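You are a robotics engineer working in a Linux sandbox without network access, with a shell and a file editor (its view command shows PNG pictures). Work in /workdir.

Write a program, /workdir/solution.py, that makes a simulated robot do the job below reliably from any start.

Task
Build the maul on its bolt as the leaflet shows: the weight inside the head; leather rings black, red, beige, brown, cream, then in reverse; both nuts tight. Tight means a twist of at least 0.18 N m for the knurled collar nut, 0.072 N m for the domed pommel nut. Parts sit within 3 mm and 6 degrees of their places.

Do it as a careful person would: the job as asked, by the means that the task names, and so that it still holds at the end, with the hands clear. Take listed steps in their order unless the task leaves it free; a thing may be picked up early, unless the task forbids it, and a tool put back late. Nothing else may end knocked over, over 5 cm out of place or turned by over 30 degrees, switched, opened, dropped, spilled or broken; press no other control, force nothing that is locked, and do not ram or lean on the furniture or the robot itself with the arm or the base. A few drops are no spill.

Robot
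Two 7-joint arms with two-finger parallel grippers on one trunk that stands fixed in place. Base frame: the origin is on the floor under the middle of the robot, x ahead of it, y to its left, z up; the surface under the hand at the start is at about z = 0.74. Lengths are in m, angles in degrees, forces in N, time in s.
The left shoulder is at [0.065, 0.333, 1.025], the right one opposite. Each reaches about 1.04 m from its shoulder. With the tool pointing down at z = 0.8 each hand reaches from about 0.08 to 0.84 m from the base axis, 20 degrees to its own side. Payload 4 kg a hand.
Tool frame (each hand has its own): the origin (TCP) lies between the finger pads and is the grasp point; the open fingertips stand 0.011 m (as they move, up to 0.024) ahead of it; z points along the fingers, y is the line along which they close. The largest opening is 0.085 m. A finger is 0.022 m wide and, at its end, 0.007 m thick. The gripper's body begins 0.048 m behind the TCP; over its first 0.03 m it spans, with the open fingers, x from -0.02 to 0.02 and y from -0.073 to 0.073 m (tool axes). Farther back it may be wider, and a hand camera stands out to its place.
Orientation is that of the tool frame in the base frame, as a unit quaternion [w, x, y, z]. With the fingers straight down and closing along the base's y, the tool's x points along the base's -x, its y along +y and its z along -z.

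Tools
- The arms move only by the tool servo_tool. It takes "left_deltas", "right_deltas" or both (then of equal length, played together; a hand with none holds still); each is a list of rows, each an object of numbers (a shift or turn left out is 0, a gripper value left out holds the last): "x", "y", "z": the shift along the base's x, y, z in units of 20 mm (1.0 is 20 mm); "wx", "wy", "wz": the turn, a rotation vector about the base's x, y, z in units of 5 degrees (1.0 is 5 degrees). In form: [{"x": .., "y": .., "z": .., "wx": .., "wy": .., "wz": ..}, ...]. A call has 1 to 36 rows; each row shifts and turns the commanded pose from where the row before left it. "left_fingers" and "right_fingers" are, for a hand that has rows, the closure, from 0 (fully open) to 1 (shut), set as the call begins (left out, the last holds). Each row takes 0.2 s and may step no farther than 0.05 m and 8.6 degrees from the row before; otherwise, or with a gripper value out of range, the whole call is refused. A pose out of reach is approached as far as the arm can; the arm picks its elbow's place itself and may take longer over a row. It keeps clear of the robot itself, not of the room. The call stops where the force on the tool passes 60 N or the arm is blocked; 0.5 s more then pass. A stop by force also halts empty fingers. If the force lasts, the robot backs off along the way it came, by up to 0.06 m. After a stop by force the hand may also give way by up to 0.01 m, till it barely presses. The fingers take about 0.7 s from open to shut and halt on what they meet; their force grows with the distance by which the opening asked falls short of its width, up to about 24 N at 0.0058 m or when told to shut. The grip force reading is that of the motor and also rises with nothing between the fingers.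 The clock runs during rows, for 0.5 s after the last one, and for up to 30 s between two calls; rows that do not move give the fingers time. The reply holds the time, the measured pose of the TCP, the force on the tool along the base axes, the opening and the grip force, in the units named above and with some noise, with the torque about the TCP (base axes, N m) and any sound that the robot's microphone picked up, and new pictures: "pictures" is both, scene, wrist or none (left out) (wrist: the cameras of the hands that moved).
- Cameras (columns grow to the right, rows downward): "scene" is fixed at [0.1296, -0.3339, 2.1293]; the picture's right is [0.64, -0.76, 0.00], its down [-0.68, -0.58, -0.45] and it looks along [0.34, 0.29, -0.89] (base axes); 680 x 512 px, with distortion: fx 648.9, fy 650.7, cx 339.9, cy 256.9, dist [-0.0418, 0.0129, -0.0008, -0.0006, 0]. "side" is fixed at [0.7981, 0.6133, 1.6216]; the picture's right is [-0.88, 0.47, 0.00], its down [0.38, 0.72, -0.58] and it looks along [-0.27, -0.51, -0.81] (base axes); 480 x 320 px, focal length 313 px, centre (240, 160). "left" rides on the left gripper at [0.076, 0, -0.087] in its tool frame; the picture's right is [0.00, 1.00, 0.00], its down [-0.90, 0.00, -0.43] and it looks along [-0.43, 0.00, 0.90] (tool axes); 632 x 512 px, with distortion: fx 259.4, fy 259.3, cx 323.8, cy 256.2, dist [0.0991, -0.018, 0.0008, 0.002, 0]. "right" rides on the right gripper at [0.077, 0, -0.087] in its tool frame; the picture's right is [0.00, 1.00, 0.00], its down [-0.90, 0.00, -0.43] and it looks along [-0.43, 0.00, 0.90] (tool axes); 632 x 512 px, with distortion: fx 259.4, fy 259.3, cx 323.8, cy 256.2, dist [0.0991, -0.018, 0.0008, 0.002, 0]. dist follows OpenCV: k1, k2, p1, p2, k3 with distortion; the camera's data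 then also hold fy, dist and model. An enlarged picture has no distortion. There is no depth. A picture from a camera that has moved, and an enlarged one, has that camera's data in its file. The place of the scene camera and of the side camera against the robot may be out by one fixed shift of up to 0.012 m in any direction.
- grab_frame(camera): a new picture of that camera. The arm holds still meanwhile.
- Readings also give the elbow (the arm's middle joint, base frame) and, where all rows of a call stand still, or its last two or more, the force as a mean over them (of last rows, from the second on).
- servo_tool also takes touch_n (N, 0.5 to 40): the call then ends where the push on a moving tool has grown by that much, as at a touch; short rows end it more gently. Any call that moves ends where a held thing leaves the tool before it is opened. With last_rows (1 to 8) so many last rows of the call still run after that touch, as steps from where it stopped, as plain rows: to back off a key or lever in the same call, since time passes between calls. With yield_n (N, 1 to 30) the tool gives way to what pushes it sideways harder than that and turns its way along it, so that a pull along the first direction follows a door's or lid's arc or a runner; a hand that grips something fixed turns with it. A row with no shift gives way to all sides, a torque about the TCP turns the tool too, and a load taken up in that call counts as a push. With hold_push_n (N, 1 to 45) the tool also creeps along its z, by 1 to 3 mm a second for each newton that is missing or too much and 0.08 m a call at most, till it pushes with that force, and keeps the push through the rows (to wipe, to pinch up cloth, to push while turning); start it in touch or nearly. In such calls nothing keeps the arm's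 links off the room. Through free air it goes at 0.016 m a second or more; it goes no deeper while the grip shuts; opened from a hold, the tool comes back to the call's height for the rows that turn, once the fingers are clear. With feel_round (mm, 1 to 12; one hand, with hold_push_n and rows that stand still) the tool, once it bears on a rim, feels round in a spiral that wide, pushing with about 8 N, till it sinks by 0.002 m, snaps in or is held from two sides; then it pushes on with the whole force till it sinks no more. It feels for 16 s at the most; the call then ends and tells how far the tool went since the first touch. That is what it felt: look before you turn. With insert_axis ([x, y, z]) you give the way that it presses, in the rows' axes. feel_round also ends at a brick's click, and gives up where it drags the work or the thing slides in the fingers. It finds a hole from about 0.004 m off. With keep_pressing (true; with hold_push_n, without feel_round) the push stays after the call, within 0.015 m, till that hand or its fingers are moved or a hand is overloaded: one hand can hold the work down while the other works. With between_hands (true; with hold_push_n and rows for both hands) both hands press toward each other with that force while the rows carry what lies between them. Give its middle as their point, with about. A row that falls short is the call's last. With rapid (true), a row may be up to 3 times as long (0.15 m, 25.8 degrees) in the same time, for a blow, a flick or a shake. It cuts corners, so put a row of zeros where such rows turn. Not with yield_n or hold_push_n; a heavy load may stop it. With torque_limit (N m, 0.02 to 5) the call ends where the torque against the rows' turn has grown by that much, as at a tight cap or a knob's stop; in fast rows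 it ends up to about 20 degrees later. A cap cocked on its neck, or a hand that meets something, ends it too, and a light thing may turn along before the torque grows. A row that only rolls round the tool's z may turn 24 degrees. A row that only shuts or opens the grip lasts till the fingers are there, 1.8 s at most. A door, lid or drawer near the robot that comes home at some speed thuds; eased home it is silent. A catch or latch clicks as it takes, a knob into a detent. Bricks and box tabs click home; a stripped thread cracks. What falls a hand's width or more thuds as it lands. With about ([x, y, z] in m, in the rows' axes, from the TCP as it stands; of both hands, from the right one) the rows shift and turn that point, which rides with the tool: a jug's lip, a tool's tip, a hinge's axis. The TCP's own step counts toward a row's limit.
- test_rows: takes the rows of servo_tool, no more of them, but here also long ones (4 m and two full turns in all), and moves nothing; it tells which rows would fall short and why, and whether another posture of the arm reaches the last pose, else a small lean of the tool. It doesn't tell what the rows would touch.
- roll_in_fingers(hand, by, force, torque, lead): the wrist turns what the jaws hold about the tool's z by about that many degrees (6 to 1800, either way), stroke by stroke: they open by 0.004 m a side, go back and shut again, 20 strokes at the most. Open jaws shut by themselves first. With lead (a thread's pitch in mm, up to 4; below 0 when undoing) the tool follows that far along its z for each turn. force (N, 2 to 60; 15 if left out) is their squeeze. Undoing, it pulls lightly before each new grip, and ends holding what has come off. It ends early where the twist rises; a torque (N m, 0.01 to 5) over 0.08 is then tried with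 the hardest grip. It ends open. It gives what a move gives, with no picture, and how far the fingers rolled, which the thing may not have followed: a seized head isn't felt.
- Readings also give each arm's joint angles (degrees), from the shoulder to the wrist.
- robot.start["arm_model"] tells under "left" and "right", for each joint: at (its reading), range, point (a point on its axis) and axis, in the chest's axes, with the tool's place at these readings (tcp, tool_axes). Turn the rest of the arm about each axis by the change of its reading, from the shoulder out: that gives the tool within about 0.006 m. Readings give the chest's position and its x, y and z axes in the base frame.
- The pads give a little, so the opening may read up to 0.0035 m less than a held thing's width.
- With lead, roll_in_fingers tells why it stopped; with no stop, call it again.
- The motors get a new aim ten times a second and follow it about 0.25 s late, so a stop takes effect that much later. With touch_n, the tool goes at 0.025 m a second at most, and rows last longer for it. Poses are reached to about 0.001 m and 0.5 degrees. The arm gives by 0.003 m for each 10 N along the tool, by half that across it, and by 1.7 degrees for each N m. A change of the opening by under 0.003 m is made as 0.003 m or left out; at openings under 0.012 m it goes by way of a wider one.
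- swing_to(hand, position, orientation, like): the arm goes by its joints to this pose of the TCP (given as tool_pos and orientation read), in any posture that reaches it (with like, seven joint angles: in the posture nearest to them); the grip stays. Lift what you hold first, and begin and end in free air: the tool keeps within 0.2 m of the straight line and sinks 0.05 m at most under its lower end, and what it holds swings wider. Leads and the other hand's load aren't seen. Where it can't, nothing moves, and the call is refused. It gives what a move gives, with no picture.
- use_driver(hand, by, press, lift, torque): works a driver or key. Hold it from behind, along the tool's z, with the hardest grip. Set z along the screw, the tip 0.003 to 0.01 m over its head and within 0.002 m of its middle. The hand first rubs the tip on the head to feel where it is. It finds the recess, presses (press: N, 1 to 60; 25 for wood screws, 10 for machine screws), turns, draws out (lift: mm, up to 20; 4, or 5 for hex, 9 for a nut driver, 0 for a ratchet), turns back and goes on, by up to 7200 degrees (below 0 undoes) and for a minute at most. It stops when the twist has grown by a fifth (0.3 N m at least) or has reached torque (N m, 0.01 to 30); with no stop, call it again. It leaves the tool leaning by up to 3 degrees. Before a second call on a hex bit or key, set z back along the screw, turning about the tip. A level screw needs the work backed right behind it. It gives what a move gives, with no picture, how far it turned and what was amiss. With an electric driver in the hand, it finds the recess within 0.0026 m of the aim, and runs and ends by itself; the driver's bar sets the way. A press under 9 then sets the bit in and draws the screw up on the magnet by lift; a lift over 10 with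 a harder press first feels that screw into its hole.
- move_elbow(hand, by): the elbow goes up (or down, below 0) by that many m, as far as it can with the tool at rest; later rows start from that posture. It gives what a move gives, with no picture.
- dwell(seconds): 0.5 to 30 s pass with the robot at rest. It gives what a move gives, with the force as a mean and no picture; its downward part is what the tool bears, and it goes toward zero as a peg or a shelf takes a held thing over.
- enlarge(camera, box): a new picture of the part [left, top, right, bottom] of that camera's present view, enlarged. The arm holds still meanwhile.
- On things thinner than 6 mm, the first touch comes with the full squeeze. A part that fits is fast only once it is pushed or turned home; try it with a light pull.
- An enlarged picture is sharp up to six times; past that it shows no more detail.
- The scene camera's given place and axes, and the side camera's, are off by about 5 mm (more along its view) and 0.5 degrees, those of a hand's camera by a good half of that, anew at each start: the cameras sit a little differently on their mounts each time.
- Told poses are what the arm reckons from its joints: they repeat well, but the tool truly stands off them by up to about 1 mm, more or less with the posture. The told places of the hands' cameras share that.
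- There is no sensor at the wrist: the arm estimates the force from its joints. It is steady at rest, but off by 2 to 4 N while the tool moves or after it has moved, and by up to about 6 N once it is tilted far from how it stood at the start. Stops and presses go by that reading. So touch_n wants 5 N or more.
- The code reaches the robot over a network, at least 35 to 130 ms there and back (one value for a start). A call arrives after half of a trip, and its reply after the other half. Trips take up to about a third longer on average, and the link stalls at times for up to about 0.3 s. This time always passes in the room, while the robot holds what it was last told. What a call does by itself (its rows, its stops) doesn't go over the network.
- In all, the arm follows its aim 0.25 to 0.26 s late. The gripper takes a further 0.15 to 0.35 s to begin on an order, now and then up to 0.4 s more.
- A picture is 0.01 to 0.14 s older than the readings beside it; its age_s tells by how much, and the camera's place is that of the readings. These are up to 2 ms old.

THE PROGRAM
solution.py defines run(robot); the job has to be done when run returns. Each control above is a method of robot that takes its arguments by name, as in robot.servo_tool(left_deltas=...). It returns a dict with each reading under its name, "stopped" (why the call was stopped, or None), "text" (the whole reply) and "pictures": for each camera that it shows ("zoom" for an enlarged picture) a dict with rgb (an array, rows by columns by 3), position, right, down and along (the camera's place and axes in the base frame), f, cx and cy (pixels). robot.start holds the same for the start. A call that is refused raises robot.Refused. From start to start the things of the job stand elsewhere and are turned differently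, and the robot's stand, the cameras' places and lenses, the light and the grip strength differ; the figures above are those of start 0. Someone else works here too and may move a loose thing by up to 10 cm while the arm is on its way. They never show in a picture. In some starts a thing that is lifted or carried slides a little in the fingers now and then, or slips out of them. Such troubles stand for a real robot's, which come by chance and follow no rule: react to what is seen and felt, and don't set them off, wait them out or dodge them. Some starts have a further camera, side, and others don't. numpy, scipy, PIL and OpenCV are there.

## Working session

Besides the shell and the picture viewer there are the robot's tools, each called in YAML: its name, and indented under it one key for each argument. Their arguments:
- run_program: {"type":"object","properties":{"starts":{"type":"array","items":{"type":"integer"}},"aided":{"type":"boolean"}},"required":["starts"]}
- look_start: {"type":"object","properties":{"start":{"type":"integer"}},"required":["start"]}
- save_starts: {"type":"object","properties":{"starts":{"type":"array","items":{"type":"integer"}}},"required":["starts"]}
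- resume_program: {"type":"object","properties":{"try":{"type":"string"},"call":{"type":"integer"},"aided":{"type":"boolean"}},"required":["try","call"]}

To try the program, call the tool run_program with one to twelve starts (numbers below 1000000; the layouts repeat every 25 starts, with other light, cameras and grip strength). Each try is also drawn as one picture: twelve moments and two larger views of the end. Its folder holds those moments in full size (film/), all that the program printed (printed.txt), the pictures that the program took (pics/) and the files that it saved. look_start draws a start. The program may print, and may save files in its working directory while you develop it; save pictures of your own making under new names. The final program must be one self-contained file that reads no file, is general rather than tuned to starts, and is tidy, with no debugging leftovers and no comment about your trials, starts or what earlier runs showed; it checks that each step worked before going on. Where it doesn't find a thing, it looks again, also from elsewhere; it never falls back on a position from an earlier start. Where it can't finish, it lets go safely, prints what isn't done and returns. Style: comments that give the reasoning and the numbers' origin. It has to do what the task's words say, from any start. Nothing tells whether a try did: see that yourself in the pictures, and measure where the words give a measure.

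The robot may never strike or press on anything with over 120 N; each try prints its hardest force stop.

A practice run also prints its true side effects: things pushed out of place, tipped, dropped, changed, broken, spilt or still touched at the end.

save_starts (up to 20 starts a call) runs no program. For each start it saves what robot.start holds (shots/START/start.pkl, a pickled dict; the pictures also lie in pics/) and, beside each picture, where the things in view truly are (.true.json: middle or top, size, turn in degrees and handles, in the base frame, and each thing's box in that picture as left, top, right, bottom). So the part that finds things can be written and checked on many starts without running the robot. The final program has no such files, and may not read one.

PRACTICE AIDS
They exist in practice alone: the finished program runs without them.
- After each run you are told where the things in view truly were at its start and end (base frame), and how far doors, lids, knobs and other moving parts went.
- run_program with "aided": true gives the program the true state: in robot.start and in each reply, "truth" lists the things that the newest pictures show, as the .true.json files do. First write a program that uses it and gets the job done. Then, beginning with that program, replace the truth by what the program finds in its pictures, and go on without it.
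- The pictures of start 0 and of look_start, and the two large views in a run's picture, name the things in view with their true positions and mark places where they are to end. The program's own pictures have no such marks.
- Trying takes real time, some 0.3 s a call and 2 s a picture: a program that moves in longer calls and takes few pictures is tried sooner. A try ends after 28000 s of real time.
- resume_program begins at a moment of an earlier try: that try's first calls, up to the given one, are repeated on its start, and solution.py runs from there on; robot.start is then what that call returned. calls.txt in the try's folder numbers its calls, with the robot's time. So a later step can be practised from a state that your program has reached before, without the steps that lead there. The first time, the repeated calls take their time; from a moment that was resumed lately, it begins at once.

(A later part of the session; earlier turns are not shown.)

```bash
cd /workdir; cat dev/src/00_head.py dev/src/10_geometry.py dev/src/20_parts.py dev/src/40_bench.py
```

```text
"""Builds the leather maul on its bolt.

The bolt stands head down in a jig, and the seventeen parts lie loose around it. For each
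part, in the leaflet's order, the program

1. finds it on a map of the table drawn from the hand cameras, and fits a model of its rims
   to enlarged pictures, which gives its pose however it lies;
2. takes it with the hand leaning, so that the bolt can later pass in front of the palm,
   and measures how it sits in the fingers;
3. measures hole and bolt tip in one picture and slides the part down, feeling for edges;
4. screws it tight if it is a nut, and looks from the side whether it is on its seat.

Whatever goes wrong on the way, such as a slip or a part that someone has moved, raises a
Setback, and the part is sought afresh. Lengths are in m, angles in degrees and places in
the base frame, unless said otherwise.
"""

import functools
import heapq
import itertools
from dataclasses import dataclass

import cv2
import numpy as np
from scipy import ndimage
from scipy.spatial.transform import Rotation

MM = 0.001
UP = np.array([0.0, 0.0, 1.0])
TABLE = 0.740       # the task's table height
MAT = 0.748         # top of the two blue mats, triangulated from the hand cameras
BLOCK = 0.008       # height of the blocks on the mats that keep the thin parts in reach
FULL_OPEN = 0.085
CRUISE = 1.05       # tool height at which hand and load pass over bolt (0.956) and leaflet (0.97)


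class Setback(Exception):
    """A try did not work; the part is sought afresh and the step is tried again."""


class Unfinished(Exception):
    """The job cannot go on."""


# --------------------------------------------------------------------------- geometry

def unit(v):
    return v / (np.linalg.norm(v, axis=-1, keepdims=True) + 1e-12)


def rotation(vector):
    """Rotation matrix of a rotation vector in radians."""
    return cv2.Rodrigues(np.asarray(vector, float))[0]


def rotation_vector(matrix):
    return Rotation.from_matrix(matrix).as_rotvec()


def heading(azimuth):
    return np.array([np.cos(np.radians(azimuth)), np.sin(np.radians(azimuth)), 0.0])


def azimuth_of(v):
    return np.degrees(np.arctan2(v[1], v[0]))


def wrapped(degrees):
    return (degrees + 180) % 360 - 180


def angle_between(a, b):
    return np.degrees(np.arccos(np.clip(a @ b, -1, 1)))


def apart(a, b):
    """Distance of two points as seen from above."""
    return np.hypot(a[0] - b[0], a[1] - b[1])


def away_from(spots, others):
    """The spots that aren't one of the others: two parts are never within 15 mm."""
    return [spot for spot in spots if all(apart(spot, other) > 15 * MM for other in others)]


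def at_height(point, z):
    return np.array([point[0], point[1], z])


def across(axis):
    """Two unit vectors square to an axis and to each other."""
    first = unit(np.cross(axis, [0, 1, 0] if abs(axis[1]) < 0.9 else [1, 0, 0]))
    return first, np.cross(axis, first)


def leaning(azimuth, lean):
    """Tool axes with the fingers leaning from straight down toward the azimuth, the jaws
    closing level. With a positive lean the camera rides on the upper side."""
    ahead, sin, cos = heading(azimuth), np.sin(np.radians(lean)), np.cos(np.radians(lean))
    x, z = cos * ahead + sin * UP, sin * ahead - cos * UP
    return np.stack([x, np.cross(z, x), z], axis=1)


def fingertip(width):
    """Tool z of the fingertips. The pads ride on 57 mm links, which gives the task's
    11 mm when open and 24 mm when nearly shut."""
    return np.sqrt(0.057 ** 2 - (width / 2 - 0.005) ** 2) - 0.0325


@dataclass
class Pose:
    """A place and axes of the tool in the base frame."""
    position: np.ndarray
    axes: np.ndarray

    def moved(self, shift):
        return Pose(self.position + shift, self.axes)

    def at_height(self, z):
        return Pose(at_height(self.position, z), self.axes)

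    def at_least(self, z):
        return self.at_height(max(z, self.position[2]))

    def turned(self, pivot, degrees):
        """Turned about the upright line through a point."""
        turn = rotation(np.radians(degrees) * UP)
        return Pose(pivot + turn @ (self.position - pivot), turn @ self.axes)

    def toward(self, other, share):
        turn = rotation(share * rotation_vector(other.axes @ self.axes.T))
        return Pose(self.position + share * (other.position - self.position), turn @ self.axes)

    def angle_to(self, other):
        return np.degrees(np.linalg.norm(rotation_vector(other.axes @ self.axes.T)))

    def to_base(self, points):
        return self.position + points @ self.axes.T

    def to_tool(self, points):
        return (points - self.position) @ self.axes


# --------------------------------------------------------------------------- the parts

BEVEL = 0.58 * MM       # the chamfer on every outer rim
LYING, UPTURNED = 50, 120       # tilts past which a part is on its side, and a dome on its top


@dataclass(frozen=True)
class Kind:
    """One sort of part, a body of revolution. Sizes were measured in enlarged pictures."""
    name: str
    diameter: float
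    height: float
    hole: float
    funnel: float           # chamfer of the hole
    dome: float             # height of a domed top
    colour: tuple           # its usual tone or tones, less the table's (see tone)
    scatter: tuple          # how far single pictures stray from that
    mirror: bool = False    # a glossy side shows the table's colour, not its own

    @property
    def radius(self):
        return self.diameter / 2

    def rims(self):
        """(radius, height above the middle) of the circles that span the outer shape."""
        r, h = self.radius, self.height / 2
        lower = [(r - BEVEL, -h), (r, BEVEL - h)]
        if not self.dome:
            return lower + [(r, h - BEVEL), (r - BEVEL, h)]
        return lower + [(r * np.cos(a), h - self.dome * (1 - np.sin(a))) for a in np.linspace(0, 1.5, 10)]

    def low_point(self, tilt):
        """How far the lowest point lies under the middle at that tilt."""
        return max(r * np.sin(np.radians(tilt)) - z * np.cos(np.radians(tilt)) for r, z in self.rims())

    def body(self, centre, axis):
        """Points whose convex hull is the part."""
        return np.vstack([circle(centre + z * axis, axis, r) for r, z in self.rims()])

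    def colour_cost(self, colour):
        """How unlikely a colour is for this kind: its distance from the usual one in units
        of the scatter, plus a charge for a wide scatter, which would else suit every colour."""
        distances = np.linalg.norm((colour - np.atleast_2d(self.colour)) / self.scatter, axis=1)
        return distances.min() + np.log(len(distances) * np.prod(self.scatter) / 5e-4)


def part_kind(name, millimetres, *looks):
    return Kind(name, *(size * MM for size in millimetres), *looks)


# A brass face goes from deep yellow to burnt-out white with the angle of the light; a side mirrors the table.
BRASS = ((0.15, 0.42, -0.62), (0.35, 0.32, -0.42), (0.45, 0.22, -0.15), (-0.37, 0.23, -0.2)), (0.25, 0.04, 0.12)
PLATE = part_kind("brass plate", (48, 6, 16.4, 1, 0), *BRASS)
WEIGHT = part_kind("steel weight", (30, 52, 16.4, 1, 0), (-0.05, 0.18, 0.15), (0.2, 0.04, 0.06), True)
HEAD = part_kind("nylon head", (52, 52, 30.7, 1.5, 0), (0.46, 0.2, 0.11), (0.15, 0.04, 0.06))
COLLAR = part_kind("collar nut", (32, 12, 16.4, 1, 0), *BRASS)
BLACK = part_kind("black ring", (28, 10, 10.7, 1, 0), (-0.77, 0.23, 0.09), (0.15, 0.05, 0.06), True)
RED = part_kind("red ring", (29.4, 10, 10.7, 1, 0), (-0.67, 1.0, 0.05), (0.15, 0.12, 0.06))
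BEIGE = part_kind("beige ring", (31, 10, 10.7, 1, 0), (0.13, 0.37, -0.16), (0.12, 0.05, 0.06))
BROWN = part_kind("brown ring", (32.9, 10, 10.7, 1, 0), (-0.58, 0.59, -0.14), (0.15, 0.06, 0.06))
CREAM = part_kind("cream ring", (34, 10, 10.7, 1, 0), (0.36, 0.22, 0.05), (0.12, 0.04, 0.06))
WASHER = part_kind("butt washer", (30, 5, 10.7, 1, 0), (0.25, 0.19, 0.17), (0.3, 0.04, 0.06), True)
POMMEL = part_kind("pommel nut", (30.8, 18, 10.7, 1, 8),
                   ((-0.18, 0.42, -0.58), (0.35, 0.32, -0.42), (0.4, 0.21, 0.0)), (0.2, 0.05, 0.12))

RINGS = [BLACK, RED, BEIGE, BROWN, CREAM]
ORDER = [PLATE, WEIGHT, HEAD, PLATE, COLLAR] + RINGS + RINGS[::-1] + [WASHER, POMMEL]

# The bolt stands head down in its jig. Heights over the table, triangulated:
JIG_TOP = TABLE + 0.010
BOLT_HEAD = TABLE + 0.024       # the face on which the first plate lies
SHOULDER = TABLE + 0.100        # where the 16 mm shank, threaded at its end, goes over into the 10 mm one
BOLT_TIP = TABLE + 0.2155
SHANK = 5 * MM                  # radius of the thin part
TIP_FACE = 3.8 * MM             # radius of its flat end

# Each nut's pitch, and how far it runs down its thread to its seat.
THREADS = {COLLAR: (2 * MM, 12 * MM), POMMEL: (1.5 * MM, 8.8 * MM)}


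# --------------------------------------------------------------------------- the table top

CELL = 2 * MM


def disc(radius, inner=-1.0):
    span = np.arange(-round(radius / CELL), round(radius / CELL) + 1) * CELL
    distance = np.hypot(*np.meshgrid(span, span))
    return ((distance <= radius + 1e-6) & (distance > inner)).astype(np.uint8)


def opened(mask, kernel):
    """What is left of a mask where the kernel fits into it."""
    return cv2.morphologyEx(mask.astype(np.uint8), cv2.MORPH_OPEN, kernel) > 0


def mean_over(image, kernel):
    return cv2.filter2D(image.astype(np.float32), -1, kernel / kernel.sum())


class Bench:
    """A map of the table from above, renewed wherever a wide picture shows it."""

    CORNER = np.array([0.10, -0.90])    # with SHAPE: all that the hands can reach
    SHAPE = (520, 850)

    def __init__(self):
        self.points = np.dstack([*(np.indices(self.SHAPE) * CELL + self.CORNER[:, None, None]),
                                 np.full(self.SHAPE, MAT)])
        self.slant = np.full(self.SHAPE, 90.0)          # how obliquely each cell was seen
        self.colour = np.zeros(self.SHAPE + (3,))       # its tone less the table's
        self.fresh = np.zeros(self.SHAPE, bool)         # seen in the newest picture
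        self.bolt = None

    def cells(self, points):
        index = np.round((points[..., :2] - self.CORNER) / CELL).astype(int)
        return tuple(np.moveaxis(np.clip(index, 0, np.array(self.SHAPE) - 1), -1, 0))

    def within(self, point, radius):
        return np.linalg.norm(self.points[..., :2] - point[:2], axis=2) < radius

    def covered(self, points, margin):
        """The cells under the convex hull of some points."""
        mask = np.zeros(self.SHAPE, np.uint8)
        corners = np.stack(self.cells(points), axis=1)[:, ::-1].astype(np.int32)
        cv2.fillConvexPoly(mask, cv2.convexHull(corners), 1)
        return cv2.dilate(mask, disc(margin)) > 0

    def hidden_by(self, view, points):
        """The cells that a body covers in a picture."""
        return self.covered(np.array([along_ray(view.eye, p, MAT) for p in points]), 4 * MM)

    def update(self, view):
        colour = tone(view.sample(view.project(self.points)))
        sight = self.points - view.eye
        slant = np.degrees(np.arccos(-sight[..., 2] / np.linalg.norm(sight, axis=2)))
        right, down, depth = np.moveaxis(sight @ view.axes.T, -1, 0)
        # The open fingers fill the picture below its middle, but for the gap between them.
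        clear = (down < 0.1 * depth) | ((abs(right) < 0.29 * depth) & (down < 0.6 * depth))
        seen = clear & (slant < 60) & np.isfinite(colour[..., 0])
        if self.bolt is not None:
            stack = [circle(at_height(self.bolt, z), UP, r, 12) for z, r in
                     ((BOLT_HEAD, 0.027), (BOLT_HEAD + 0.064, 0.027), (BOLT_TIP + 0.012, 0.018))]
            seen &= ~self.hidden_by(view, np.vstack(stack))
        # Table and mats fill most of what lies under the camera and are the least red of it.
        under = seen & (slant < 42)
        redness = np.percentile(colour[under, 1], 25)
        bare = seen & (colour[..., 1] < redness + 0.05)
        blueness = np.percentile(colour[bare & under, 2], 12)
        # Brightness is taken against the bare surface nearby, which lies in the same shade.
        weight = cv2.GaussianBlur(bare.astype(np.float32), (0, 0), 0.03 / CELL) + 1e-3
        light = cv2.GaussianBlur(np.where(bare, colour[..., 0], 0), (0, 0), 0.03 / CELL)
        colour[..., 0] -= (light + 1e-3 * np.median(colour[bare, 0])) / weight
        colour[..., 1:] -= (redness, blueness)
        self.fresh = seen & (slant < np.maximum(self.slant, 42))
        self.colour[self.fresh], self.slant[self.fresh] = colour[self.fresh], slant[self.fresh]
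        self.classify()

    def classify(self):
        seen = self.slant < 90
        thing = seen & (self.colour[..., 1] > 0.075)    # half-way from the table to plain grey
        bare = seen & ~thing
        nearest = ndimage.distance_transform_edt(~bare, return_distances=False, return_indices=True)
        on_mat = cv2.medianBlur((self.colour[..., 2] > 0.11).astype(np.uint8)[tuple(nearest)], 5)
        self.floor = np.where(on_mat, MAT, TABLE)
        # Holes are filled; then the mats' brown edges, which are mere lines, are wiped away.
        labels, _ = ndimage.label(~thing)
        thing |= (np.bincount(labels.ravel()) < 0.03 ** 2 / CELL ** 2)[labels]
        self.thing = self.blobs = opened(thing, disc(4.5 * MM))
        # What is wider than any part, or was never seen, is wall, leaflet, other furniture or the jig.
        square = np.ones((int(0.075 / CELL),) * 2, np.uint8)
        self.fixed = opened(self.thing | ~seen, square)
        if self.bolt is not None:
            self.floor[self.jig] = JIG_TOP
            self.fixed &= ~self.within(self.bolt, 0.12)
            unlike_jig = np.linalg.norm((self.colour - self.jig_colour) * [0.7, 2, 2], axis=2) > 0.25
            self.thing = opened(self.blobs & (unlike_jig | ~self.jig), disc(4.5 * MM))

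    def find_jig(self):
        """The middle of the jig: a dark grey plate some 0.11 m square, with bare table round it."""
        grey = self.blobs & (self.colour[..., 0] < 0.1) & (self.colour[..., 1] < 0.35)
        likeness = mean_over(grey, disc(0.062)) - mean_over(self.blobs | self.fixed, disc(0.115, 0.09))
        found = peaks(likeness, 10, 0.35)
        return self.points[found[0]] if found else None

    def place_jig(self, bolt):
        """Notes the bolt's place and the rectangle of the plate around it, without parts that touch it."""
        core = self.within(bolt, 0.05)
        plate = opened(core | (self.blobs & self.within(bolt, 0.095)), disc(0.04))
        corners = cv2.boxPoints(cv2.minAreaRect(self.points[plate | core][:, :2].astype(np.float32)))
        self.jig = self.covered(corners, 2 * MM)
        self.jig_colour = np.median(self.colour[self.jig], axis=0)
        self.bolt = bolt
        self.classify()

    def floors(self, spot, kind):
        """The heights on which a part at this spot may rest. The thin parts come on blocks."""
        heights = list(np.unique(self.floor[self.within(spot, max(kind.radius, kind.height / 2) + 8 * MM)]))
        return heights + [MAT + BLOCK] * (kind.height < BLOCK and MAT in heights)

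    def colour_at(self, spot, kind):
        """The colour of whatever lies at a spot, leaving out where this kind has its hole."""
        face = disc(0.8 * kind.radius, 0.5 * kind.hole + 2 * MM)
        cells = self.cells(spot[:2] + (np.argwhere(face) - len(face) // 2) * CELL)
        colours = self.colour[cells]
        return np.median(colours[colours[:, 1] >= min(0.075, colours[:, 1].max())], axis=0)

    def sightings(self, kind, hint):
        """Blobs that may be a part of this kind, likeliest first. The hint is where it was last, if known."""
        loose = self.thing & ~self.fixed & ~self.within(self.bolt, 0.028)
        r = kind.radius
        roundness = mean_over(loose, disc(r)) - mean_over(self.thing, disc(1.9 * r, 1.4 * r))
        found = []
        for cell in peaks(cv2.GaussianBlur(roundness, (0, 0), 1.5), 6, 0.25):
            colour = self.colour_at(self.points[cell], kind)
            cost = kind.colour_cost(colour)
            if cost < 10:
                # A colour that suits another kind better counts double.
                cost += cost - min(other.colour_cost(colour) for other in ORDER)
                if hint is not None and apart(hint, self.points[cell]) < 0.035:
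                    cost /= 3
                found.append((cost + 10 * (1 - roundness[cell]), self.points[cell]))
        return [point for _, point in sorted(found, key=lambda item: item[0])]
```

```bash
cd /workdir; cat dev/src/30_vision.py dev/src/35_partfit.py
```

```text
# --------------------------------------------------------------------------- pictures

def tone(rgb):
    """Colours as log brightness, redness log(R/G) and blueness log(B/G).

    The green table and the blue mats happen to share one redness, in light and in shade,
    and every part is redder than that; so redness outlines the parts. The added 8 counts
    keep the grain of dark pixels from passing for colour.
    """
    red, green, blue = np.moveaxis(np.log(rgb + 8), -1, 0)
    return np.stack([green, red - green, blue - green], axis=-1)


class View:
    """A hand camera's picture with the camera's place, corrected by its measured offset."""

    def __init__(self, picture, offset=np.zeros(3)):
        self.axes = np.array([picture["right"], picture["down"], picture["along"]], float)
        self.eye = np.array(picture["position"]) + offset @ self.axes
        self.focal = np.array([picture["f"], picture.get("fy", picture["f"])])
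        self.middle = np.array([picture["cx"], picture["cy"]])
        self.lens = picture.get("dist")
        self.rgb = cv2.GaussianBlur(picture["rgb"].astype(np.float32), (0, 0), 0.8)

    def project(self, points):
        local = (points - self.eye) @ self.axes.T
        flat = local[..., :2] / np.maximum(local[..., 2:], 1e-3)
        if self.lens is not None:
            k1, k2, p1, p2 = self.lens[:4]
            x, y = flat[..., 0], flat[..., 1]
            r2 = np.minimum(x * x + y * y, 3.0)     # the polynomial folds back outside the picture
            gain = 1 + k1 * r2 + k2 * r2 * r2
            flat = np.stack([x * gain + 2 * p1 * x * y + p2 * (r2 + 2 * x * x),
                             y * gain + 2 * p2 * x * y + p1 * (r2 + 2 * y * y)], axis=-1)
        return flat * self.focal + self.middle

    def sample(self, pixels, image=None):
        """Values at a 2-D array of pixel positions; NaN outside the picture."""
        pixels = pixels.astype(np.float32)
        return cv2.remap(self.rgb if image is None else image, pixels[..., 0], pixels[..., 1],
                         cv2.INTER_LINEAR, borderValue=(np.nan,) * 4)

    def pixels_per_metre(self, point):
        return self.focal[0] / ((point - self.eye) @ self.axes[2])


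# What counts as an edge, as weights on the step (inner side less outer side) in brightness,
# redness and blueness. The first row counts in that direction only, the second in either.
ANY_EDGE = np.array([[0, 0, 0], [1, 1.5, 1]])
REDDER = np.array([[0, 2.5, 0], [0, 0, 0]])
REDDER_OR_SHADED = np.array([[0, 2.5, 0], [0.7, 0, 0]])
BRIGHTER = np.array([[1.5, 0, 0], [0, 0, 0]])


def circle(centre, axis, radius, count=60):
    angles = np.arange(count) * 2 * np.pi / count
    u, v = across(axis)
    return centre + radius * (np.outer(np.cos(angles), u) + np.outer(np.sin(angles), v))


def loop_edges(view, points, cue):
    """A closed convex curve as edge samples: points, outward picture normals, cues."""
    pixels = view.project(points)
    tangent = unit(np.roll(pixels, -1, axis=0) - np.roll(pixels, 1, axis=0))
    normals = tangent[:, ::-1] * [1, -1]
    if np.sum(normals * (pixels - pixels.mean(axis=0))) < 0:
        normals = -normals
    return points, normals, np.tile(cue, (len(points), 1, 1))


def outline_edges(view, points, cue, count=90):
    """Evenly spaced edge samples on the outline of the points' convex hull."""
    pixels = view.project(points)
    hull = cv2.convexHull(pixels.astype(np.float32), returnPoints=False)[:, 0]
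    hull = np.append(hull, hull[0])
    length = np.append(0, np.cumsum(np.linalg.norm(np.diff(pixels[hull], axis=0), axis=1)))
    steps = np.arange(count) * length[-1] / count
    return loop_edges(view, np.stack([np.interp(steps, length, c) for c in points[hull].T], 1), cue)


def some(edges, keep):
    return tuple(column[keep] for column in edges)


def joined(groups):
    return tuple(np.concatenate(column) for column in zip(*groups))


def steps_along(view, pixels, normals, cues, reach):
    """Every edge that the picture shows along each normal: its distance and its clearness."""
    distance = np.arange(-reach - 2, reach + 3)
    profile = view.sample(pixels[:, None] + normals[:, None] * distance[:, None])
    # Edges are placed by plain counts: in logarithms the blur would shift them to the dark side.
    slope = np.nan_to_num(np.linalg.norm(profile[:, :-2] - profile[:, 2:], axis=2))
    before, peak, after = slope[:, :-2], slope[:, 1:-1], slope[:, 2:]
    is_peak = (peak >= before) & (peak > after)
    fraction = is_peak * 0.5 * (after - before) / np.maximum(2 * peak - before - after, 1e-6)
    tones = tone(profile)
    step = np.nan_to_num(tones[:, :-4] - tones[:, 4:])
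    strength = np.hypot(np.maximum(np.sum(step * cues[:, None, 0], axis=2), 0),
                        np.linalg.norm(step * cues[:, None, 1], axis=2))
    # A step of 12 % counts half; the grain is about 3 %, a real rim 25 % and more.
    return distance[2:-2] + fraction, is_peak * strength ** 2 / (strength ** 2 + 0.12 ** 2)


@dataclass
class Fit:
    centre: np.ndarray
    axis: np.ndarray
    score: float = 0.0      # the share of the model's edges that the picture shows
    eye: np.ndarray = None  # where the picture was taken

    @property
    def tilt(self):
        return angle_between(self.axis, UP)


def fit_edges(view, model, guess, play, tilt_play, reach, finest=1.0):
    """Moves a model from a guessed pose until its edges lie on the picture's.

    model(centre, axis) gives edge samples. play (m, along the base axes) and tilt_play
    (degrees) say how far the guess may be out; reach (m) is how far edges are sought at
    first. The search narrows round by round, down to `finest` pixels, so that the two
    edges of a chamfer first act as one and are then told apart.
    """
    centre, axis = guess.centre.copy(), guess.axis.copy()
    stiffness = 1 / np.append(np.ones(3) * play, [np.radians(tilt_play)] * 3) ** 2
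    finest = max(finest, 0.18 * MM * view.pixels_per_metre(centre))     # knurls are that ragged
    widest = max(reach * view.pixels_per_metre(centre), finest)
    rounds = 2 + int(2 * np.log2(widest / finest))
    for width in np.append(np.geomspace(widest, finest, rounds), finest):
        points, normals, cues = model(centre, axis)
        pixels = view.project(points)
        distance, clearness = steps_along(view, pixels, normals, cues, int(2.5 * width) + 1)
        moves = [np.eye(3)[i] for i in range(3)] + [np.cross(e, points - centre) for e in np.eye(3)]
        slope = np.stack([np.sum((view.project(points + 1e-5 * move) - pixels) * normals, 1) / 1e-5
                          for move in moves], axis=1)
        to_guess = np.append(guess.centre - centre, np.cross(axis, guess.axis))
        change = np.zeros(6)
        for _ in range(4):
            pull = clearness * np.exp(-0.5 * ((distance - (slope @ change)[:, None]) / width) ** 2)
            total = pull.sum(axis=1)
            target = (pull * distance).sum(axis=1) / (total + 1e-9)
            # Neighbouring samples err together, so all of them weigh as a dozen.
            weight = total / (total + 0.3) * 12 / len(points) / width ** 2
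            change = np.linalg.solve((slope.T * weight) @ slope + np.diag(stiffness),
                                     (slope.T * weight) @ target + stiffness * to_guess)
        centre, axis = centre + change[:3], rotation(change[3:]) @ axis
    return Fit(centre, axis, pull.max(axis=1).mean(), view.eye)


def camera_offset(view, tool):
    """Where the camera truly sits, less its told place, along the picture's axes.

    The told place is out by some 3 mm. The open fingertips are always in view and their
    size is given by the task, so their outline shows the error.
    """
    tip, corner = fingertip(FULL_OPEN), 3.5 * MM
    arc = np.linspace(0, np.pi / 2, 7)
    half = [(0.011 - corner * (1 - np.cos(a)), tip - corner * (1 - np.sin(a))) for a in arc]
    half.append((0.011, tip - 0.03))
    pads = [np.array([[s * x, side * (FULL_OPEN / 2 + y), z] for x, z in half for s in (1, -1)
                      for y in (0, 6.5 * MM)]) for side in (1, -1)]

    def fingertips(centre, _):
        edges = joined([outline_edges(view, centre + pad @ tool.axes.T, REDDER, 200) for pad in pads])
        return some(edges, (edges[0] - centre) @ tool.axes[:, 2] > tip - 0.009)

    guesses = [Fit(tool.position + depth * view.axes[2], UP) for depth in np.arange(-6, 7, 3) * MM]
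    fit = max((fit_edges(view, fingertips, guess, 5 * MM, 0.01, reach)
               for guess in guesses for reach in (4 * MM, 1.5 * MM)), key=lambda fit: fit.score)
    return view.axes @ (tool.position - fit.centre), fit.score


def part_edges(view, kind, outline_cue):
    """The model of a part for fit_edges: its outline, and the rims of a face that shows."""
    def model(centre, axis):
        groups = [outline_edges(view, kind.body(centre, axis), outline_cue)]
        to_eye = unit(view.eye - centre)
        side = np.sign(axis @ to_eye)
        out, half, bore = side * axis, kind.height / 2, kind.hole / 2
        face_shows = unit(view.eye - centre - half * out) @ out > 0.15
        if kind.dome:
            # The near side of the rim where the skirt meets the dome.
            rim = circle(centre + (half - kind.dome) * axis, axis, kind.radius - 0.2 * MM)
            facing = np.sum(unit(rim - rim.mean(axis=0)) * unit(view.eye - rim), axis=1) > 0.05
            groups.append(some(loop_edges(view, rim, ANY_EDGE), facing))
        if face_shows and not (kind.dome and side > 0):
            for r, z in ((kind.radius - BEVEL, half), (bore + kind.funnel, half), (bore, half - kind.funnel)):
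                groups.append(loop_edges(view, circle(centre + z * out, axis, r, 45), ANY_EDGE))
            if not kind.dome:
                # The far end of the bore, as much of it as is seen through the near end.
                far = circle(centre - (half - kind.funnel) * out, axis, bore, 45)
                sight = view.eye - far
                through = far + sight * (2 * (half - kind.funnel) / (sight @ out))[:, None]
                seen = np.linalg.norm(through - centre - (half - kind.funnel) * out, axis=1) < bore - 0.4 * MM
                groups.append(some(loop_edges(view, far, ANY_EDGE), seen))
        return joined(groups)
    return model


def table_cue(kind):
    return REDDER_OR_SHADED if kind.mirror else REDDER


def best_fit(view, model, guesses, play, tilt_play, reach):
    return max((fit_edges(view, model, guess, play, tilt_play, reach) for guess in guesses),
               key=lambda fit: fit.score)


def along_ray(eye, point, z):
    """The point at height z that an eye sees in line with the given one."""
    return eye + (point - eye) * (z - eye[2]) / (point[2] - eye[2])


def crossing(first, second):
    """The point on one fit's line of sight that is nearest to another's."""
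    ray, other = first.centre - first.eye, second.centre - second.eye
    normal = np.cross(other, np.cross(ray, other))
    return first.eye + ray * ((second.eye - first.eye) @ normal) / (ray @ normal)


def fit_upturned(view, kind, spot, floors):
    """The pose of a domed part that rests on its dome, or None. The outline is much
    the same either way up, so it is the mouth of the hole that decides."""
    def mouth(centre, axis):
        return loop_edges(view, circle(centre - kind.height / 2 * axis, axis, (kind.hole + kind.funnel) / 2), ANY_EDGE)

    model = part_edges(view, kind, REDDER)
    guess = Fit(along_ray(view.eye, spot, np.mean(floors) + kind.height / 2), -UP)
    rough = fit_edges(view, model, guess, [0.01, 0.01, 0.004], 10, 4 * MM, 2.5)
    guesses = [Fit(along_ray(view.eye, rough.centre, z + kind.low_point(rough.tilt)), rough.axis) for z in floors]
    fit = best_fit(view, model, guesses, [3 * MM, 3 * MM, 0.8 * MM], 5, 0.7 * MM)
    hole = fit_edges(view, mouth, fit, 0.5 * MM, 1, 0.7 * MM, 2)
    # Outline and mouth must both be well over half there; a glint can pass for one of them only.
    return fit if fit.score + hole.score > 1.15 and fit.tilt > UPTURNED else None


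def fit_loose_part(view, kind, spot, floors, tilted_like=None):
    """The pose of a part that shows at `spot`, however it lies: flat, propped or on its side.

    floors are the heights on which it may rest. With tilted_like, an axis known from an
    earlier picture, only that tilt and none at all are tried.
    """
    model = part_edges(view, kind, table_cue(kind))
    if kind.dome and (upturned := fit_upturned(view, kind, spot, floors)):
        return upturned
    axes = [UP] if tilted_like is None else [UP, tilted_like]
    if tilted_like is None:
        for tilt, count in [(22, 6), (50, 6), (90, 12)]:
            circuit = 180 if tilt == 90 and not kind.dome else 360
            axes += [rotation(np.radians(tilt) * heading(a)) @ UP for a in np.arange(count) * circuit / count]
    rough = []
    for axis in axes:
        tilt = angle_between(axis, UP)
        centre = along_ray(view.eye, spot, np.mean(floors) + kind.low_point(tilt))
        # On a long part that lies, the spot may be anywhere along it.
        shifts = (0, -0.012, 0.012) if tilt > 60 and kind.height > kind.diameter and tilted_like is None else (0,)
        tilt_play = 10 if rough else 0.3        # the first guess is the flat one, and stays flat
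        rough += [fit_edges(view, model, Fit(centre + shift * axis, axis), [0.01, 0.01, 0.004], tilt_play, 4 * MM, 2.5)
                  for shift in shifts]

    def on_each_floor(fit):
        return [Fit(along_ray(view.eye, fit.centre, z + kind.low_point(fit.tilt)), fit.axis) for z in floors]

    play = [3 * MM, 3 * MM, 0.8 * MM]
    flat = best_fit(view, model, on_each_floor(rough[0]), play, 0.3, 0.7 * MM)
    likely = sorted(rough[1:], key=lambda fit: -fit.score)[:4]
    free = best_fit(view, model, [g for fit in likely for g in on_each_floor(fit)], play, 5, 0.7 * MM)
    if not kind.dome and free.axis[2] < 0:
        free.axis = -free.axis      # both ends are alike
    # Two more freedoms always fit a little better; and nothing here props a part by under 5 degrees.
    # A dome hides its tilt, and is too tall to be propped by less than 12.
    propped = free.tilt > (12 if kind.dome else 5) and free.score > flat.score + 0.02
    return free if propped else Fit(flat.centre, UP, flat.score, view.eye)


def refit_loose_part(view, kind, fit):
    """A part's pose in a picture from elsewhere. The first picture left open what it lies on,
    so it is sought at each level along that picture's line of sight."""
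    return max((fit_loose_part(view, kind, along_ray(fit.eye, fit.centre, z + kind.low_point(fit.tilt)), [z], fit.axis)
                for z in (TABLE, MAT, MAT + BLOCK)), key=lambda fit: fit.score)


def fit_bolt_tip(view, guess, reach):
    """The bolt's flat end, which mirrors the ceiling and so is a bright disc from above.
    It is sought within reach of the guess, at the guess's height."""
    step = 0.25 * MM
    span = np.arange(-reach - 6 * MM, reach + 6 * MM, step)
    plane = guess + np.stack(np.meshgrid(span, span, [0], indexing="ij"), axis=-1)[:, :, 0]
    light = np.log(np.nan_to_num(view.sample(view.project(plane))[..., 1]) + 8)
    # The disc must outshine its chamfer on every side, which the hexagon's corners don't.
    inside = cv2.blur(light, (17, 17))
    rim = cv2.blur(light, (3, 3))
    shifts = np.round(circle(np.zeros(3), UP, (TIP_FACE + 0.6 * MM) / step, 16)[:, :2]).astype(int)
    contrast = np.mean([np.clip(inside - np.roll(rim, shift, (0, 1)), -0.1, 0.1) for shift in shifts], axis=0)
    contrast -= np.sqrt(np.maximum(cv2.blur(light ** 2, (17, 17)) - inside ** 2, 0))
    contrast[np.linalg.norm(plane - guess, axis=2) > reach] = -np.inf
    guesses = [Fit(plane[cell], UP) for cell in peaks(contrast, 9, -1)[:5]]
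    return best_fit(view, lambda centre, axis: loop_edges(view, circle(centre, axis, TIP_FACE), BRIGHTER),
                    guesses, [0.002, 0.002, 1e-5], 0.01, 0.5 * MM)


def peaks(image, size, least):
    """The cells that top all within `size` cells and reach `least`, highest first."""
    top = (image >= ndimage.maximum_filter(image, 2 * size + 1)) & (image > least)
    return sorted(zip(*np.nonzero(top)), key=lambda cell: -image[cell])


def refit_bolt_tip(view, guess):
    """The bolt's end near a known place, by its edges alone: with a hand above it, it is dark."""
    def model(centre, axis):
        face = circle(centre, UP, TIP_FACE)
        shank = [circle(centre - depth * UP, UP, SHANK) for depth in (SHANK - TIP_FACE, 6 * MM)]
        outline = outline_edges(view, np.vstack([face] + shank), ANY_EDGE, 60)
        return joined([loop_edges(view, face, ANY_EDGE), some(outline, outline[0][:, 2] > centre[2] - 5.5 * MM)])

    guesses = [Fit(point, UP) for point in np.vstack([guess, circle(guess, UP, 1.3 * MM, 6)])]
    return best_fit(view, model, guesses, [0.002, 0.002, 1e-5], 0.01, 0.5 * MM)
```

```bash
cd /workdir; cat dev/src/50_arm.py dev/src/60_grasp.py
```

```text
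# --------------------------------------------------------------------------- the arms

class Chain:
    """The kinematics of one arm, to choose postures and to foresee where a move ends."""

    def __init__(self, start, hand):
        model = start["arm_model"][hand]
        chest = Pose(np.array(start["chest position"]), np.array(start["chest axes"]).T)
        self.reference = np.array(model["at"])
        self.low, self.high = np.array(model["range"]).T
        self.points = chest.to_base(np.array(model["point"]))
        self.axes = unit(np.array(model["axis"]) @ chest.axes.T)
        self.tool = Pose(chest.to_base(np.array(model["tcp"])), chest.axes @ np.array(model["tool_axes"]).T)
        self.shoulder = self.points[1]
        self.side = 1 if hand == "left" else -1

    def forward(self, joints):
        """The tool's pose, and each joint's place and axis."""
        turn, shift, points, axes = np.eye(3), np.zeros(3), [], []
        for point, axis, angle in zip(self.points, self.axes, np.radians(joints - self.reference)):
            points.append(turn @ point + shift)
            axes.append(turn @ axis)
            own = rotation(axis * angle)
            shift, turn = shift + turn @ (point - own @ point), turn @ own
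        return Pose(turn @ self.tool.position + shift, turn @ self.tool.axes), np.array(points), np.array(axes)

    def step(self, joints, goal, wish=np.zeros(7)):
        """The least joint motion toward a pose, plus as much of a wish as leaves the tool alone."""
        pose, points, axes = self.forward(joints)
        # A radian counts as 0.3 m, the length of the hand.
        miss = np.append(goal.position - pose.position, 0.3 * cv2.Rodrigues(goal.axes @ pose.axes.T)[0])
        jacobian = np.vstack([np.cross(axes, pose.position - points).T, 0.3 * axes.T])
        inverse = jacobian.T @ np.linalg.inv(jacobian @ jacobian.T + 1e-4 * np.eye(6))
        change = np.degrees(inverse @ miss) + wish - inverse @ jacobian @ wish
        return joints + change * min(1, 20 / (abs(change).max() + 1e-9)), np.linalg.norm(miss)

    def allows(self, joints):
        return np.all((joints > self.low + 4) & (joints < self.high - 4)) and joints[3] > 14

    def posture(self, pose):
        """Joint angles for a pose with the elbow up and the limbs least twisted, or None."""
        wrist = pose.position - 0.31 * pose.axes[:, 2] - self.shoulder
        for roll in (0, 90, -90):
            joints = np.array([-self.side * azimuth_of(wrist), 25, 0, 85, 0, 50, roll])
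            for count in range(50):
                wish = -joints * [0, 0, 0.4, 0, 0.06, 0, 0] if count < 25 else np.zeros(7)
                joints, miss = self.step(joints, pose, wish)
                joints = np.clip(joints, self.low + 5, self.high - 5)
                if count >= 25 and miss < 0.2 * MM and self.allows(joints):
                    return joints
        return None

    def follow(self, joints, poses):
        """The postures that servo_tool passes along some poses, or None if it would fall short."""
        passed = []
        for goal in poses:
            begin = self.forward(joints)[0]
            count = int(np.linalg.norm(goal.position - begin.position) / 0.02 + begin.angle_to(goal) / 4) + 1
            for share in np.arange(1, count + 1) / count:
                for _ in range(3):
                    joints, miss = self.step(joints, begin.toward(goal, share))
                if miss > MM or not self.allows(joints):
                    return None
                passed.append(joints)
        return passed


class Arm:
    """One arm with its gripper and camera."""

    def __init__(self, robot, hand):
        self.robot, self.hand = robot, hand
        self.chain = Chain(robot.start, hand)
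        self.read(robot.start)
        self.aim = self.pose            # rows count from the commanded pose, so it is tracked
        self.load = None                # the Hold, while a part is in the fingers
        self.wall = -np.inf             # y of the wall on the right, once it has been seen
        self.offset = np.zeros(3)
        self.lens = robot.grab_frame(camera=hand)["pictures"][hand]
        camera = View(self.lens)
        self.mount = Pose(self.pose.to_tool(camera.eye), self.pose.axes.T @ camera.axes.T)

    def read(self, reply):
        w, x, y, z = reply[self.hand + "_orientation"]
        self.pose = Pose(np.array(reply[self.hand + "_tool_pos"]), Rotation.from_quat([x, y, z, w]).as_matrix())
        self.width = reply[self.hand + "_gripper_width"]
        self.joints = np.array(reply[self.hand + "_joint angles"])
        self.reply = reply  #D

    def finish(self, reply):
        """Takes in the reply to a move. Returns whether the move ran to its end."""
        self.read(reply)
        if reply["stopped"]:
            self.aim = self.pose
            note(self.hand, "STOP", reply["stopped"][:110], self.pose.position, reply[self.hand + "_wrist_force"])  #D
        for l in reply["text"].split("\n"):  #D
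            if not l.startswith(("left", "right", "chest", "t:", "stopped")): note("TEXT", l[:150])  #D
        if self.load and abs(self.width - self.load.kind.diameter) > 4 * MM:
            name, self.load = self.load.kind.name, None
            raise Setback(f"the {name} slipped out of the fingers")
        return not reply["stopped"]

    def row_to(self, pose):
        """The row from the commanded pose to another. The robot takes rows to the nearest
        0.1 mm, so they are rounded here, where the next row can make up for it."""
        shift = np.round(pose.position - self.aim.position, 4)
        turn = np.round(np.degrees(rotation_vector(pose.axes @ self.aim.axes.T)), 1)
        self.aim = Pose(self.aim.position + shift, rotation(np.radians(turn)) @ self.aim.axes)
        return dict(zip(("x", "y", "z", "wx", "wy", "wz"), np.append(shift / 0.02, turn / 5).tolist()))

    def go(self, *poses, speed=0.15, turn_rate=35, **options):
        """Moves in straight lines through some poses; a row lasts 0.2 s."""
        path = []
        for begin, end in zip((self.aim,) + poses, poses):
            seconds = max(np.linalg.norm(end.position - begin.position) / speed, begin.angle_to(end) / turn_rate)
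            count = int(seconds / 0.2 - 1e-3) + 1
            path += [begin.toward(end, row / count) for row in range(1, count + 1)]
        for first in range(0, len(path), 36):
            rows = [self.row_to(pose) for pose in path[first:first + 36]]
            if not self.finish(self.robot.servo_tool(**{self.hand + "_deltas": rows}, **options)):
                return False
        if np.linalg.norm(self.aim.position - self.pose.position) > 1.6 * MM: note("   miss", (self.pose.position - self.aim.position) * 1000, len(path), speed)  #D
        return True

    def jaws(self, width, rows=1):
        """Opens or shuts the fingers. The squeeze takes about three rows to build up."""
        closure = float(np.clip(1 - width / FULL_OPEN, 0, 1))
        self.finish(self.robot.servo_tool(**{self.hand + "_deltas": [{"x": 0}] * rows,
                                             self.hand + "_fingers": closure}))

    def grip(self, hold, rows=3):
        self.jaws(0, rows)
        if abs(self.width - hold.kind.diameter) > 2.5 * MM:
            raise Setback(f"the fingers shut to {self.width / MM:.1f} mm on the {hold.kind.name}")
        self.load = hold

    def let_go(self, width):
        self.load = None
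        self.jaws(width)

    def has_room(self, joints):
        """Whether elbow and wrist, 0.05 m thick, keep off the wall and off the mast in the robot's middle."""
        x, y, _ = self.chain.forward(joints)[1][3:].T
        return np.all(y > self.wall + 0.09) and np.all(np.hypot(x, y) > 0.16)

    def reaches(self, pose, *onward):
        """Whether the arm can swing to above a pose, come down to it and go on from there."""
        joints = self.chain.posture(pose.at_least(CRUISE))
        passed = None if joints is None else self.chain.follow(joints, [pose, *onward])
        return passed is not None and all(self.has_room(joints) for joints in [joints] + passed[::2])

    def rise(self):
        low = self.aim.position[2] < CRUISE - MM
        if low and not self.go(self.aim.at_height(CRUISE), speed=0.15 if self.load else 0.22):
            raise Setback(f"the {self.hand} arm was stopped on its way up")

    def swing(self, pose, joints, halvings=3):
        """Goes by the joints to a pose and posture. Returns whether it got there."""
        x, y, z, w = Rotation.from_matrix(pose.axes).as_quat().tolist()
        try:
            reply = self.robot.swing_to(hand=self.hand, position=pose.position.tolist(),
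                                        orientation=[w, x, y, z], like=joints.tolist())
        except self.robot.Refused:
            note("swing refused", halvings, self.joints, joints)  #D
            # With a load, the robot finds no way for some wide swings that it will make by halves.
            halfway = (self.joints + joints) / 2
            stage = self.chain.forward(halfway)[0].at_least(CRUISE)
            return halvings > 0 and self.swing(stage, halfway, halvings - 1) and self.swing(pose, joints, halvings - 1)
        self.aim = pose
        return self.finish(reply)

    def travel(self, pose):
        """Goes straight up, across at cruising height into a fresh posture, and straight down."""
        self.rise()
        joints = self.chain.posture(pose.at_least(CRUISE))
        arrived = joints is not None and self.swing(pose.at_least(CRUISE), joints)
        if arrived and pose.position[2] < CRUISE:
            arrived = self.go(pose)
        if not arrived or np.linalg.norm(self.pose.position - pose.position) > 6 * MM:
            self.aim = self.pose
            raise Setback(f"the {self.hand} arm did not get to where it was sent")

    def shift_to(self, pose, speed=0.15):
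        """Goes straight to a pose that is near, and over the top to any other."""
        if np.linalg.norm(pose.position - self.aim.position) < 0.1 and pose.angle_to(self.aim) < 16:
            self.go(pose, speed=speed)
        else:
            self.travel(pose)

    def bearing(self, point):
        """The azimuth from the shoulder to a point: the way the hand likes to lean there."""
        return azimuth_of(point - self.chain.shoulder)

    def view_of(self, picture):
        # A picture tells the pose of its moment, and more finely than the readings do.
        told = View(picture)
        axes = told.axes.T @ self.mount.axes.T
        self.pose = Pose(told.eye - axes @ self.mount.position, axes)
        told.eye = told.eye + self.offset @ told.axes
        return told

    def look(self):
        reply = self.robot.grab_frame(camera=self.hand)
        keep_truth(reply)  #D
        return self.view_of(reply["pictures"][self.hand])

    def zoom(self, points, margin):
        """An enlarged picture of some points and of a margin (m) round them."""
        points = np.atleast_2d(points)
        local = (self.pose.to_tool(points) - self.mount.position) @ self.mount.axes - self.offset
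        pixels = self.lens["f"] * local[:, :2] / local[:, 2:] + (self.lens["cx"], self.lens["cy"])
        rim = self.lens["f"] * margin / local[:, 2:]
        low, high = (pixels - rim).min(axis=0), (pixels + rim).max(axis=0)
        # The box has the picture's shape. Past six times, enlarging shows nothing new.
        size = np.array(self.lens["rgb"].shape[1::-1])
        half = size * np.clip(((high - low) / size).max(), 1 / 6, 1) / 2
        middle = np.clip((low + high) / 2, half, size - half)
        box = np.round(np.append(middle - half, middle + half)).astype(int).tolist()
        reply = self.robot.enlarge(camera=self.hand, box=box)
        keep_truth(reply)  #D
        return self.view_of(reply["pictures"]["zoom"])


# --------------------------------------------------------------------------- grasps

SPARE = 10 * MM         # the jaws open this much wider than a part
LOW_THINGS = MAT + 22 * MM      # no part but the head and the weight stands higher, even propped


def block(x, y, z, spacing):
    """A grid of points that fills a box given in mm, and its mirror image in y."""
    sides = [np.linspace(low, high, int((high - low) / spacing) + 2) for low, high in (x, y, z)]
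    points = np.array(list(itertools.product(*sides))) * MM
    return np.vstack([points, points * [1, -1, 1]])


@functools.cache
def hand_shape(width):
    """The hand as points in the tool frame: the pads, and all the rest. The sizes are the
    task's where it gives them, else as one hand's camera shows the other hand."""
    y, tip = width / 2 / MM, fingertip(width) / MM
    pads = block((-11, 11), (y, y + 7), (tip - 38, tip), 3.5)
    rest = np.vstack([
        block((-7.5, 7.5), (y + 7, y + 14), (tip - 45, tip - 14), 6),       # backs of the fingers
        block((-14, 14), (y, y + 31), (tip - 62, tip - 45), 9),             # links
        block((-20, 20), (0, min(y + 45, 73)), (-90, -48), 11),             # palm and knuckles
        block((-38, 38), (0, 38), (-140, -100), 13),                        # motor
        block((-55, -35), (0, 14), (-123, -85), 11),                        # box on its back
        block((65, 87), (0, 13), (-118, -87), 9), block((87, 99), (0, 13), (-112, -104), 9),    # camera
        block((-45, 78), (0, 50), (-171, -139), 16),                        # housing on the wrist
        block((-47, 47), (0, 47), (-330, -171), 24)])                       # wrist
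    return pads, rest


@dataclass
class Hold:
    """How a part sits in the fingers: its middle, and the tool's lean against its axis."""
    kind: Kind
    middle: np.ndarray      # tool frame
    lean: float

    @classmethod
    def planned(cls, kind, lean, depth, shy=0.0):
        """The hold with the pads' lowest corner `depth` under the part's middle.

        The hand leans so that the bolt, once through the part, passes in front of palm and
        camera. A leaning pad points down with a corner, and that corner goes beside the part's
        widest place; a steeper pad is nearly flat below and takes the part nearer its middle.
        With `shy`, the pads slide back along their front edge and reach that much less far
        past the part's axis, as they must to keep off the table when it lies on its side.
        """
        hold, way = cls(kind, np.zeros(3), lean), np.sign(lean)
        inward = (1 + 9 * max(0.0, 1 - abs(lean) / 30)) * MM + shy
        depth += shy * np.tan(np.radians(abs(lean)))
        corner = np.array([-0.011 * way, 0, fingertip(kind.diameter)])
        hold.middle = corner + way * inward * hold.frame[:, 0] + depth * hold.frame[:, 2]
        return hold

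    @property
    def frame(self):
        """The part's axes in the tool frame: ahead, left, up."""
        return leaning(0, self.lean).T

    def pose(self, centre, azimuth, axis=UP):
        """The tool's pose when the part is at `centre` and stands along `axis`."""
        tipping = rotation(unit(np.cross(UP, axis)) * np.radians(angle_between(UP, axis)))
        axes = tipping @ leaning(azimuth, self.lean)
        return Pose(centre - axes @ self.middle, axes)

    def overhang(self, on_side=False):
        """How far the pads reach below the part when it stands, or when it lies on its side."""
        ahead, _, up = ((hand_shape(self.kind.diameter)[0] - self.middle) @ self.frame).T
        return (np.sign(self.lean) * ahead).max() - self.kind.radius if on_side else -up.min() - self.kind.height / 2

    def clears_bolt(self, seat, gap=4 * MM):
        """Whether the part can be carried down to its seat with a gap between bolt and hand,
        and at a lean with which the arms reach the bolt."""
        local = (hand_shape(self.kind.diameter)[1] - self.middle) @ self.frame
        beside = local[local[:, 2] < BOLT_TIP - seat + 1.5 * gap]
        return 27 < self.lean < 58 and self.overhang() < 6 * MM and np.all(np.hypot(*beside.T[:2]) > SHANK + gap)


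def holds_for(kind, seat, on_side):
    """The holds worth trying, each with a cost. Those that don't clear the bolt cost more,
    since the part must then be set down and taken again; so do those that cover less of it."""
    deepest = 7 * MM if kind.height < 8 * MM else min(kind.height / 2 - 1.5 * MM, 6.5 * MM if kind.dome else 4.5 * MM)
    options = []
    for lean in (38, 50, 20, 0, -20, -35, -45):
        for less in np.arange(0, 9.1 * MM if on_side else deepest + 1.1 * MM, MM):
            hold = Hold.planned(kind, lean, deepest, shy=less) if on_side else Hold.planned(kind, lean, deepest - less)
            cost = (0 if hold.clears_bolt(seat, 9 * MM) else 3) + 0.5 * (lean == 50) + 0.3 * less / MM
            options.append((cost, hold))
    return options


def hold_on_bolt(kind, seat):
    """The hold for a part that is on the bolt: the pads clear of the part below, at the least lean that will do."""
    holds = [Hold.planned(kind, lean, min(kind.height / 2 - 2 * MM, 6.5 * MM)) for lean in (38, 42, 46, 50)]
    return next((hold for hold in holds if hold.clears_bolt(seat, 8 * MM)), holds[-1])


class Terrain:
    """The height of everything on the table, for a hand that comes straight down."""

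    def __init__(self, bench, things, posts):
        heights = np.where(things, LOW_THINGS, bench.floor).astype(np.float32)
        # Wall, leaflet and other furniture. On the robot's side the table merely ends.
        heights[bench.fixed & (bench.points[..., 0] > 0.33)] = CRUISE - 0.06
        for place, radius, top in posts:
            under = bench.within(place, radius)
            heights[under] = np.maximum(heights[under], top)
        self.cells = bench.cells
        self.near, self.wide = (cv2.dilate(heights, disc(margin)) for margin in (2.5 * MM, 8 * MM))

    def crowding(self, pose, width):
        """0 with 8 mm of room all round the hand, 1 with less round the pads, None if it won't fit."""
        crowded = False
        for opening in (width + SPARE, width):
            pads, rest = (pose.to_base(points) for points in hand_shape(opening))
            cells = self.cells(pads)
            if np.any(pads[:, 2] < self.near[cells] + 0.8 * MM):
                return None
            if np.any(rest[:, 2] < self.wide[self.cells(rest)] + 3 * MM):
                return None
            crowded |= np.any(pads[:, 2] < self.wide[cells])
        return float(crowded)


def choose_pose(arm, holds, centre, tops, terrain, extra_cost=lambda pose: 0):
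    """The cheapest pose that is free and in reach, with its hold, that has the part's middle
    at `centre` and its top toward one of the directions `tops`."""
    kind, bearing = holds[0][1].kind, arm.bearing(centre)
    options = []
    for (cost, hold), top, turn in itertools.product(holds, tops, range(0, 360, 15)):
        # Counting from the tilt's direction brings in the poses whose jaws close level.
        pose = hold.pose(centre, turn + (azimuth_of(top) if angle_between(top, UP) > 1 else bearing), top)
        jaw_line = pose.axes[:, 1]
        if pose.axes[2, 2] < -0.5 and abs(jaw_line[2]) < 0.55:      # up to 60 degrees of lean, 33 of roll
            sideways = wrapped(azimuth_of(jaw_line) + 90 - bearing)
            options.append((cost + (sideways / 90) ** 2 + 3 * abs(jaw_line[2]) + extra_cost(pose), pose, hold))
    queue = [(cost, number, False, pose, hold) for number, (cost, pose, hold) in enumerate(options)]
    heapq.heapify(queue)
    out_of_reach = []
    while queue and len(out_of_reach) < 60:
        cost, number, checked, pose, hold = heapq.heappop(queue)
        if any(np.allclose(pose.axes, axes) for axes in out_of_reach):
            continue
        if checked:
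            if arm.reaches(pose):
                return pose, hold
            out_of_reach.append(pose.axes)
        elif (crowding := terrain.crowding(pose, kind.diameter)) is not None:
            heapq.heappush(queue, (cost + 0.8 * crowding, number, True, pose, hold))
    return None


def measure_hold(view, tool, hold, tilt_play):
    """Refits a held part in a picture. Returns the hold as seen, and the fit's score."""
    kind = hold.kind
    model = part_edges(view, kind, ANY_EDGE)
    # Seen from above, a dome shows no tilt; and a part slides down the pads rather than up.
    leans = [hold.lean] if kind.dome else hold.lean + np.array([0, -1.5, 1.5]) * tilt_play
    guesses = [Fit(tool.to_base(hold.middle - sag * hold.frame[:, 2]), tool.axes @ leaning(0, lean)[2])
               for lean in leans for sag in (0, 3 * MM)]
    fits = [fit_edges(view, model, guess, [2 * MM, 2 * MM, 1 * MM], 0.1 if kind.dome else tilt_play, 1.5 * MM)
            for guess in guesses]
    # The hold as it was is given up only for a clearly better one.
    fit = max(fits, key=lambda fit: fit.score + 0.02 * (fit is fits[0]))
    x, y, z = fit.axis @ tool.axes
    askew = abs(y) > np.sin(np.radians(6))      # pads that lie flat on a part leave it no tilt this way
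    return Hold(kind, tool.to_tool(fit.centre), np.degrees(np.arctan2(x, -z))), 0 if askew else fit.score
```

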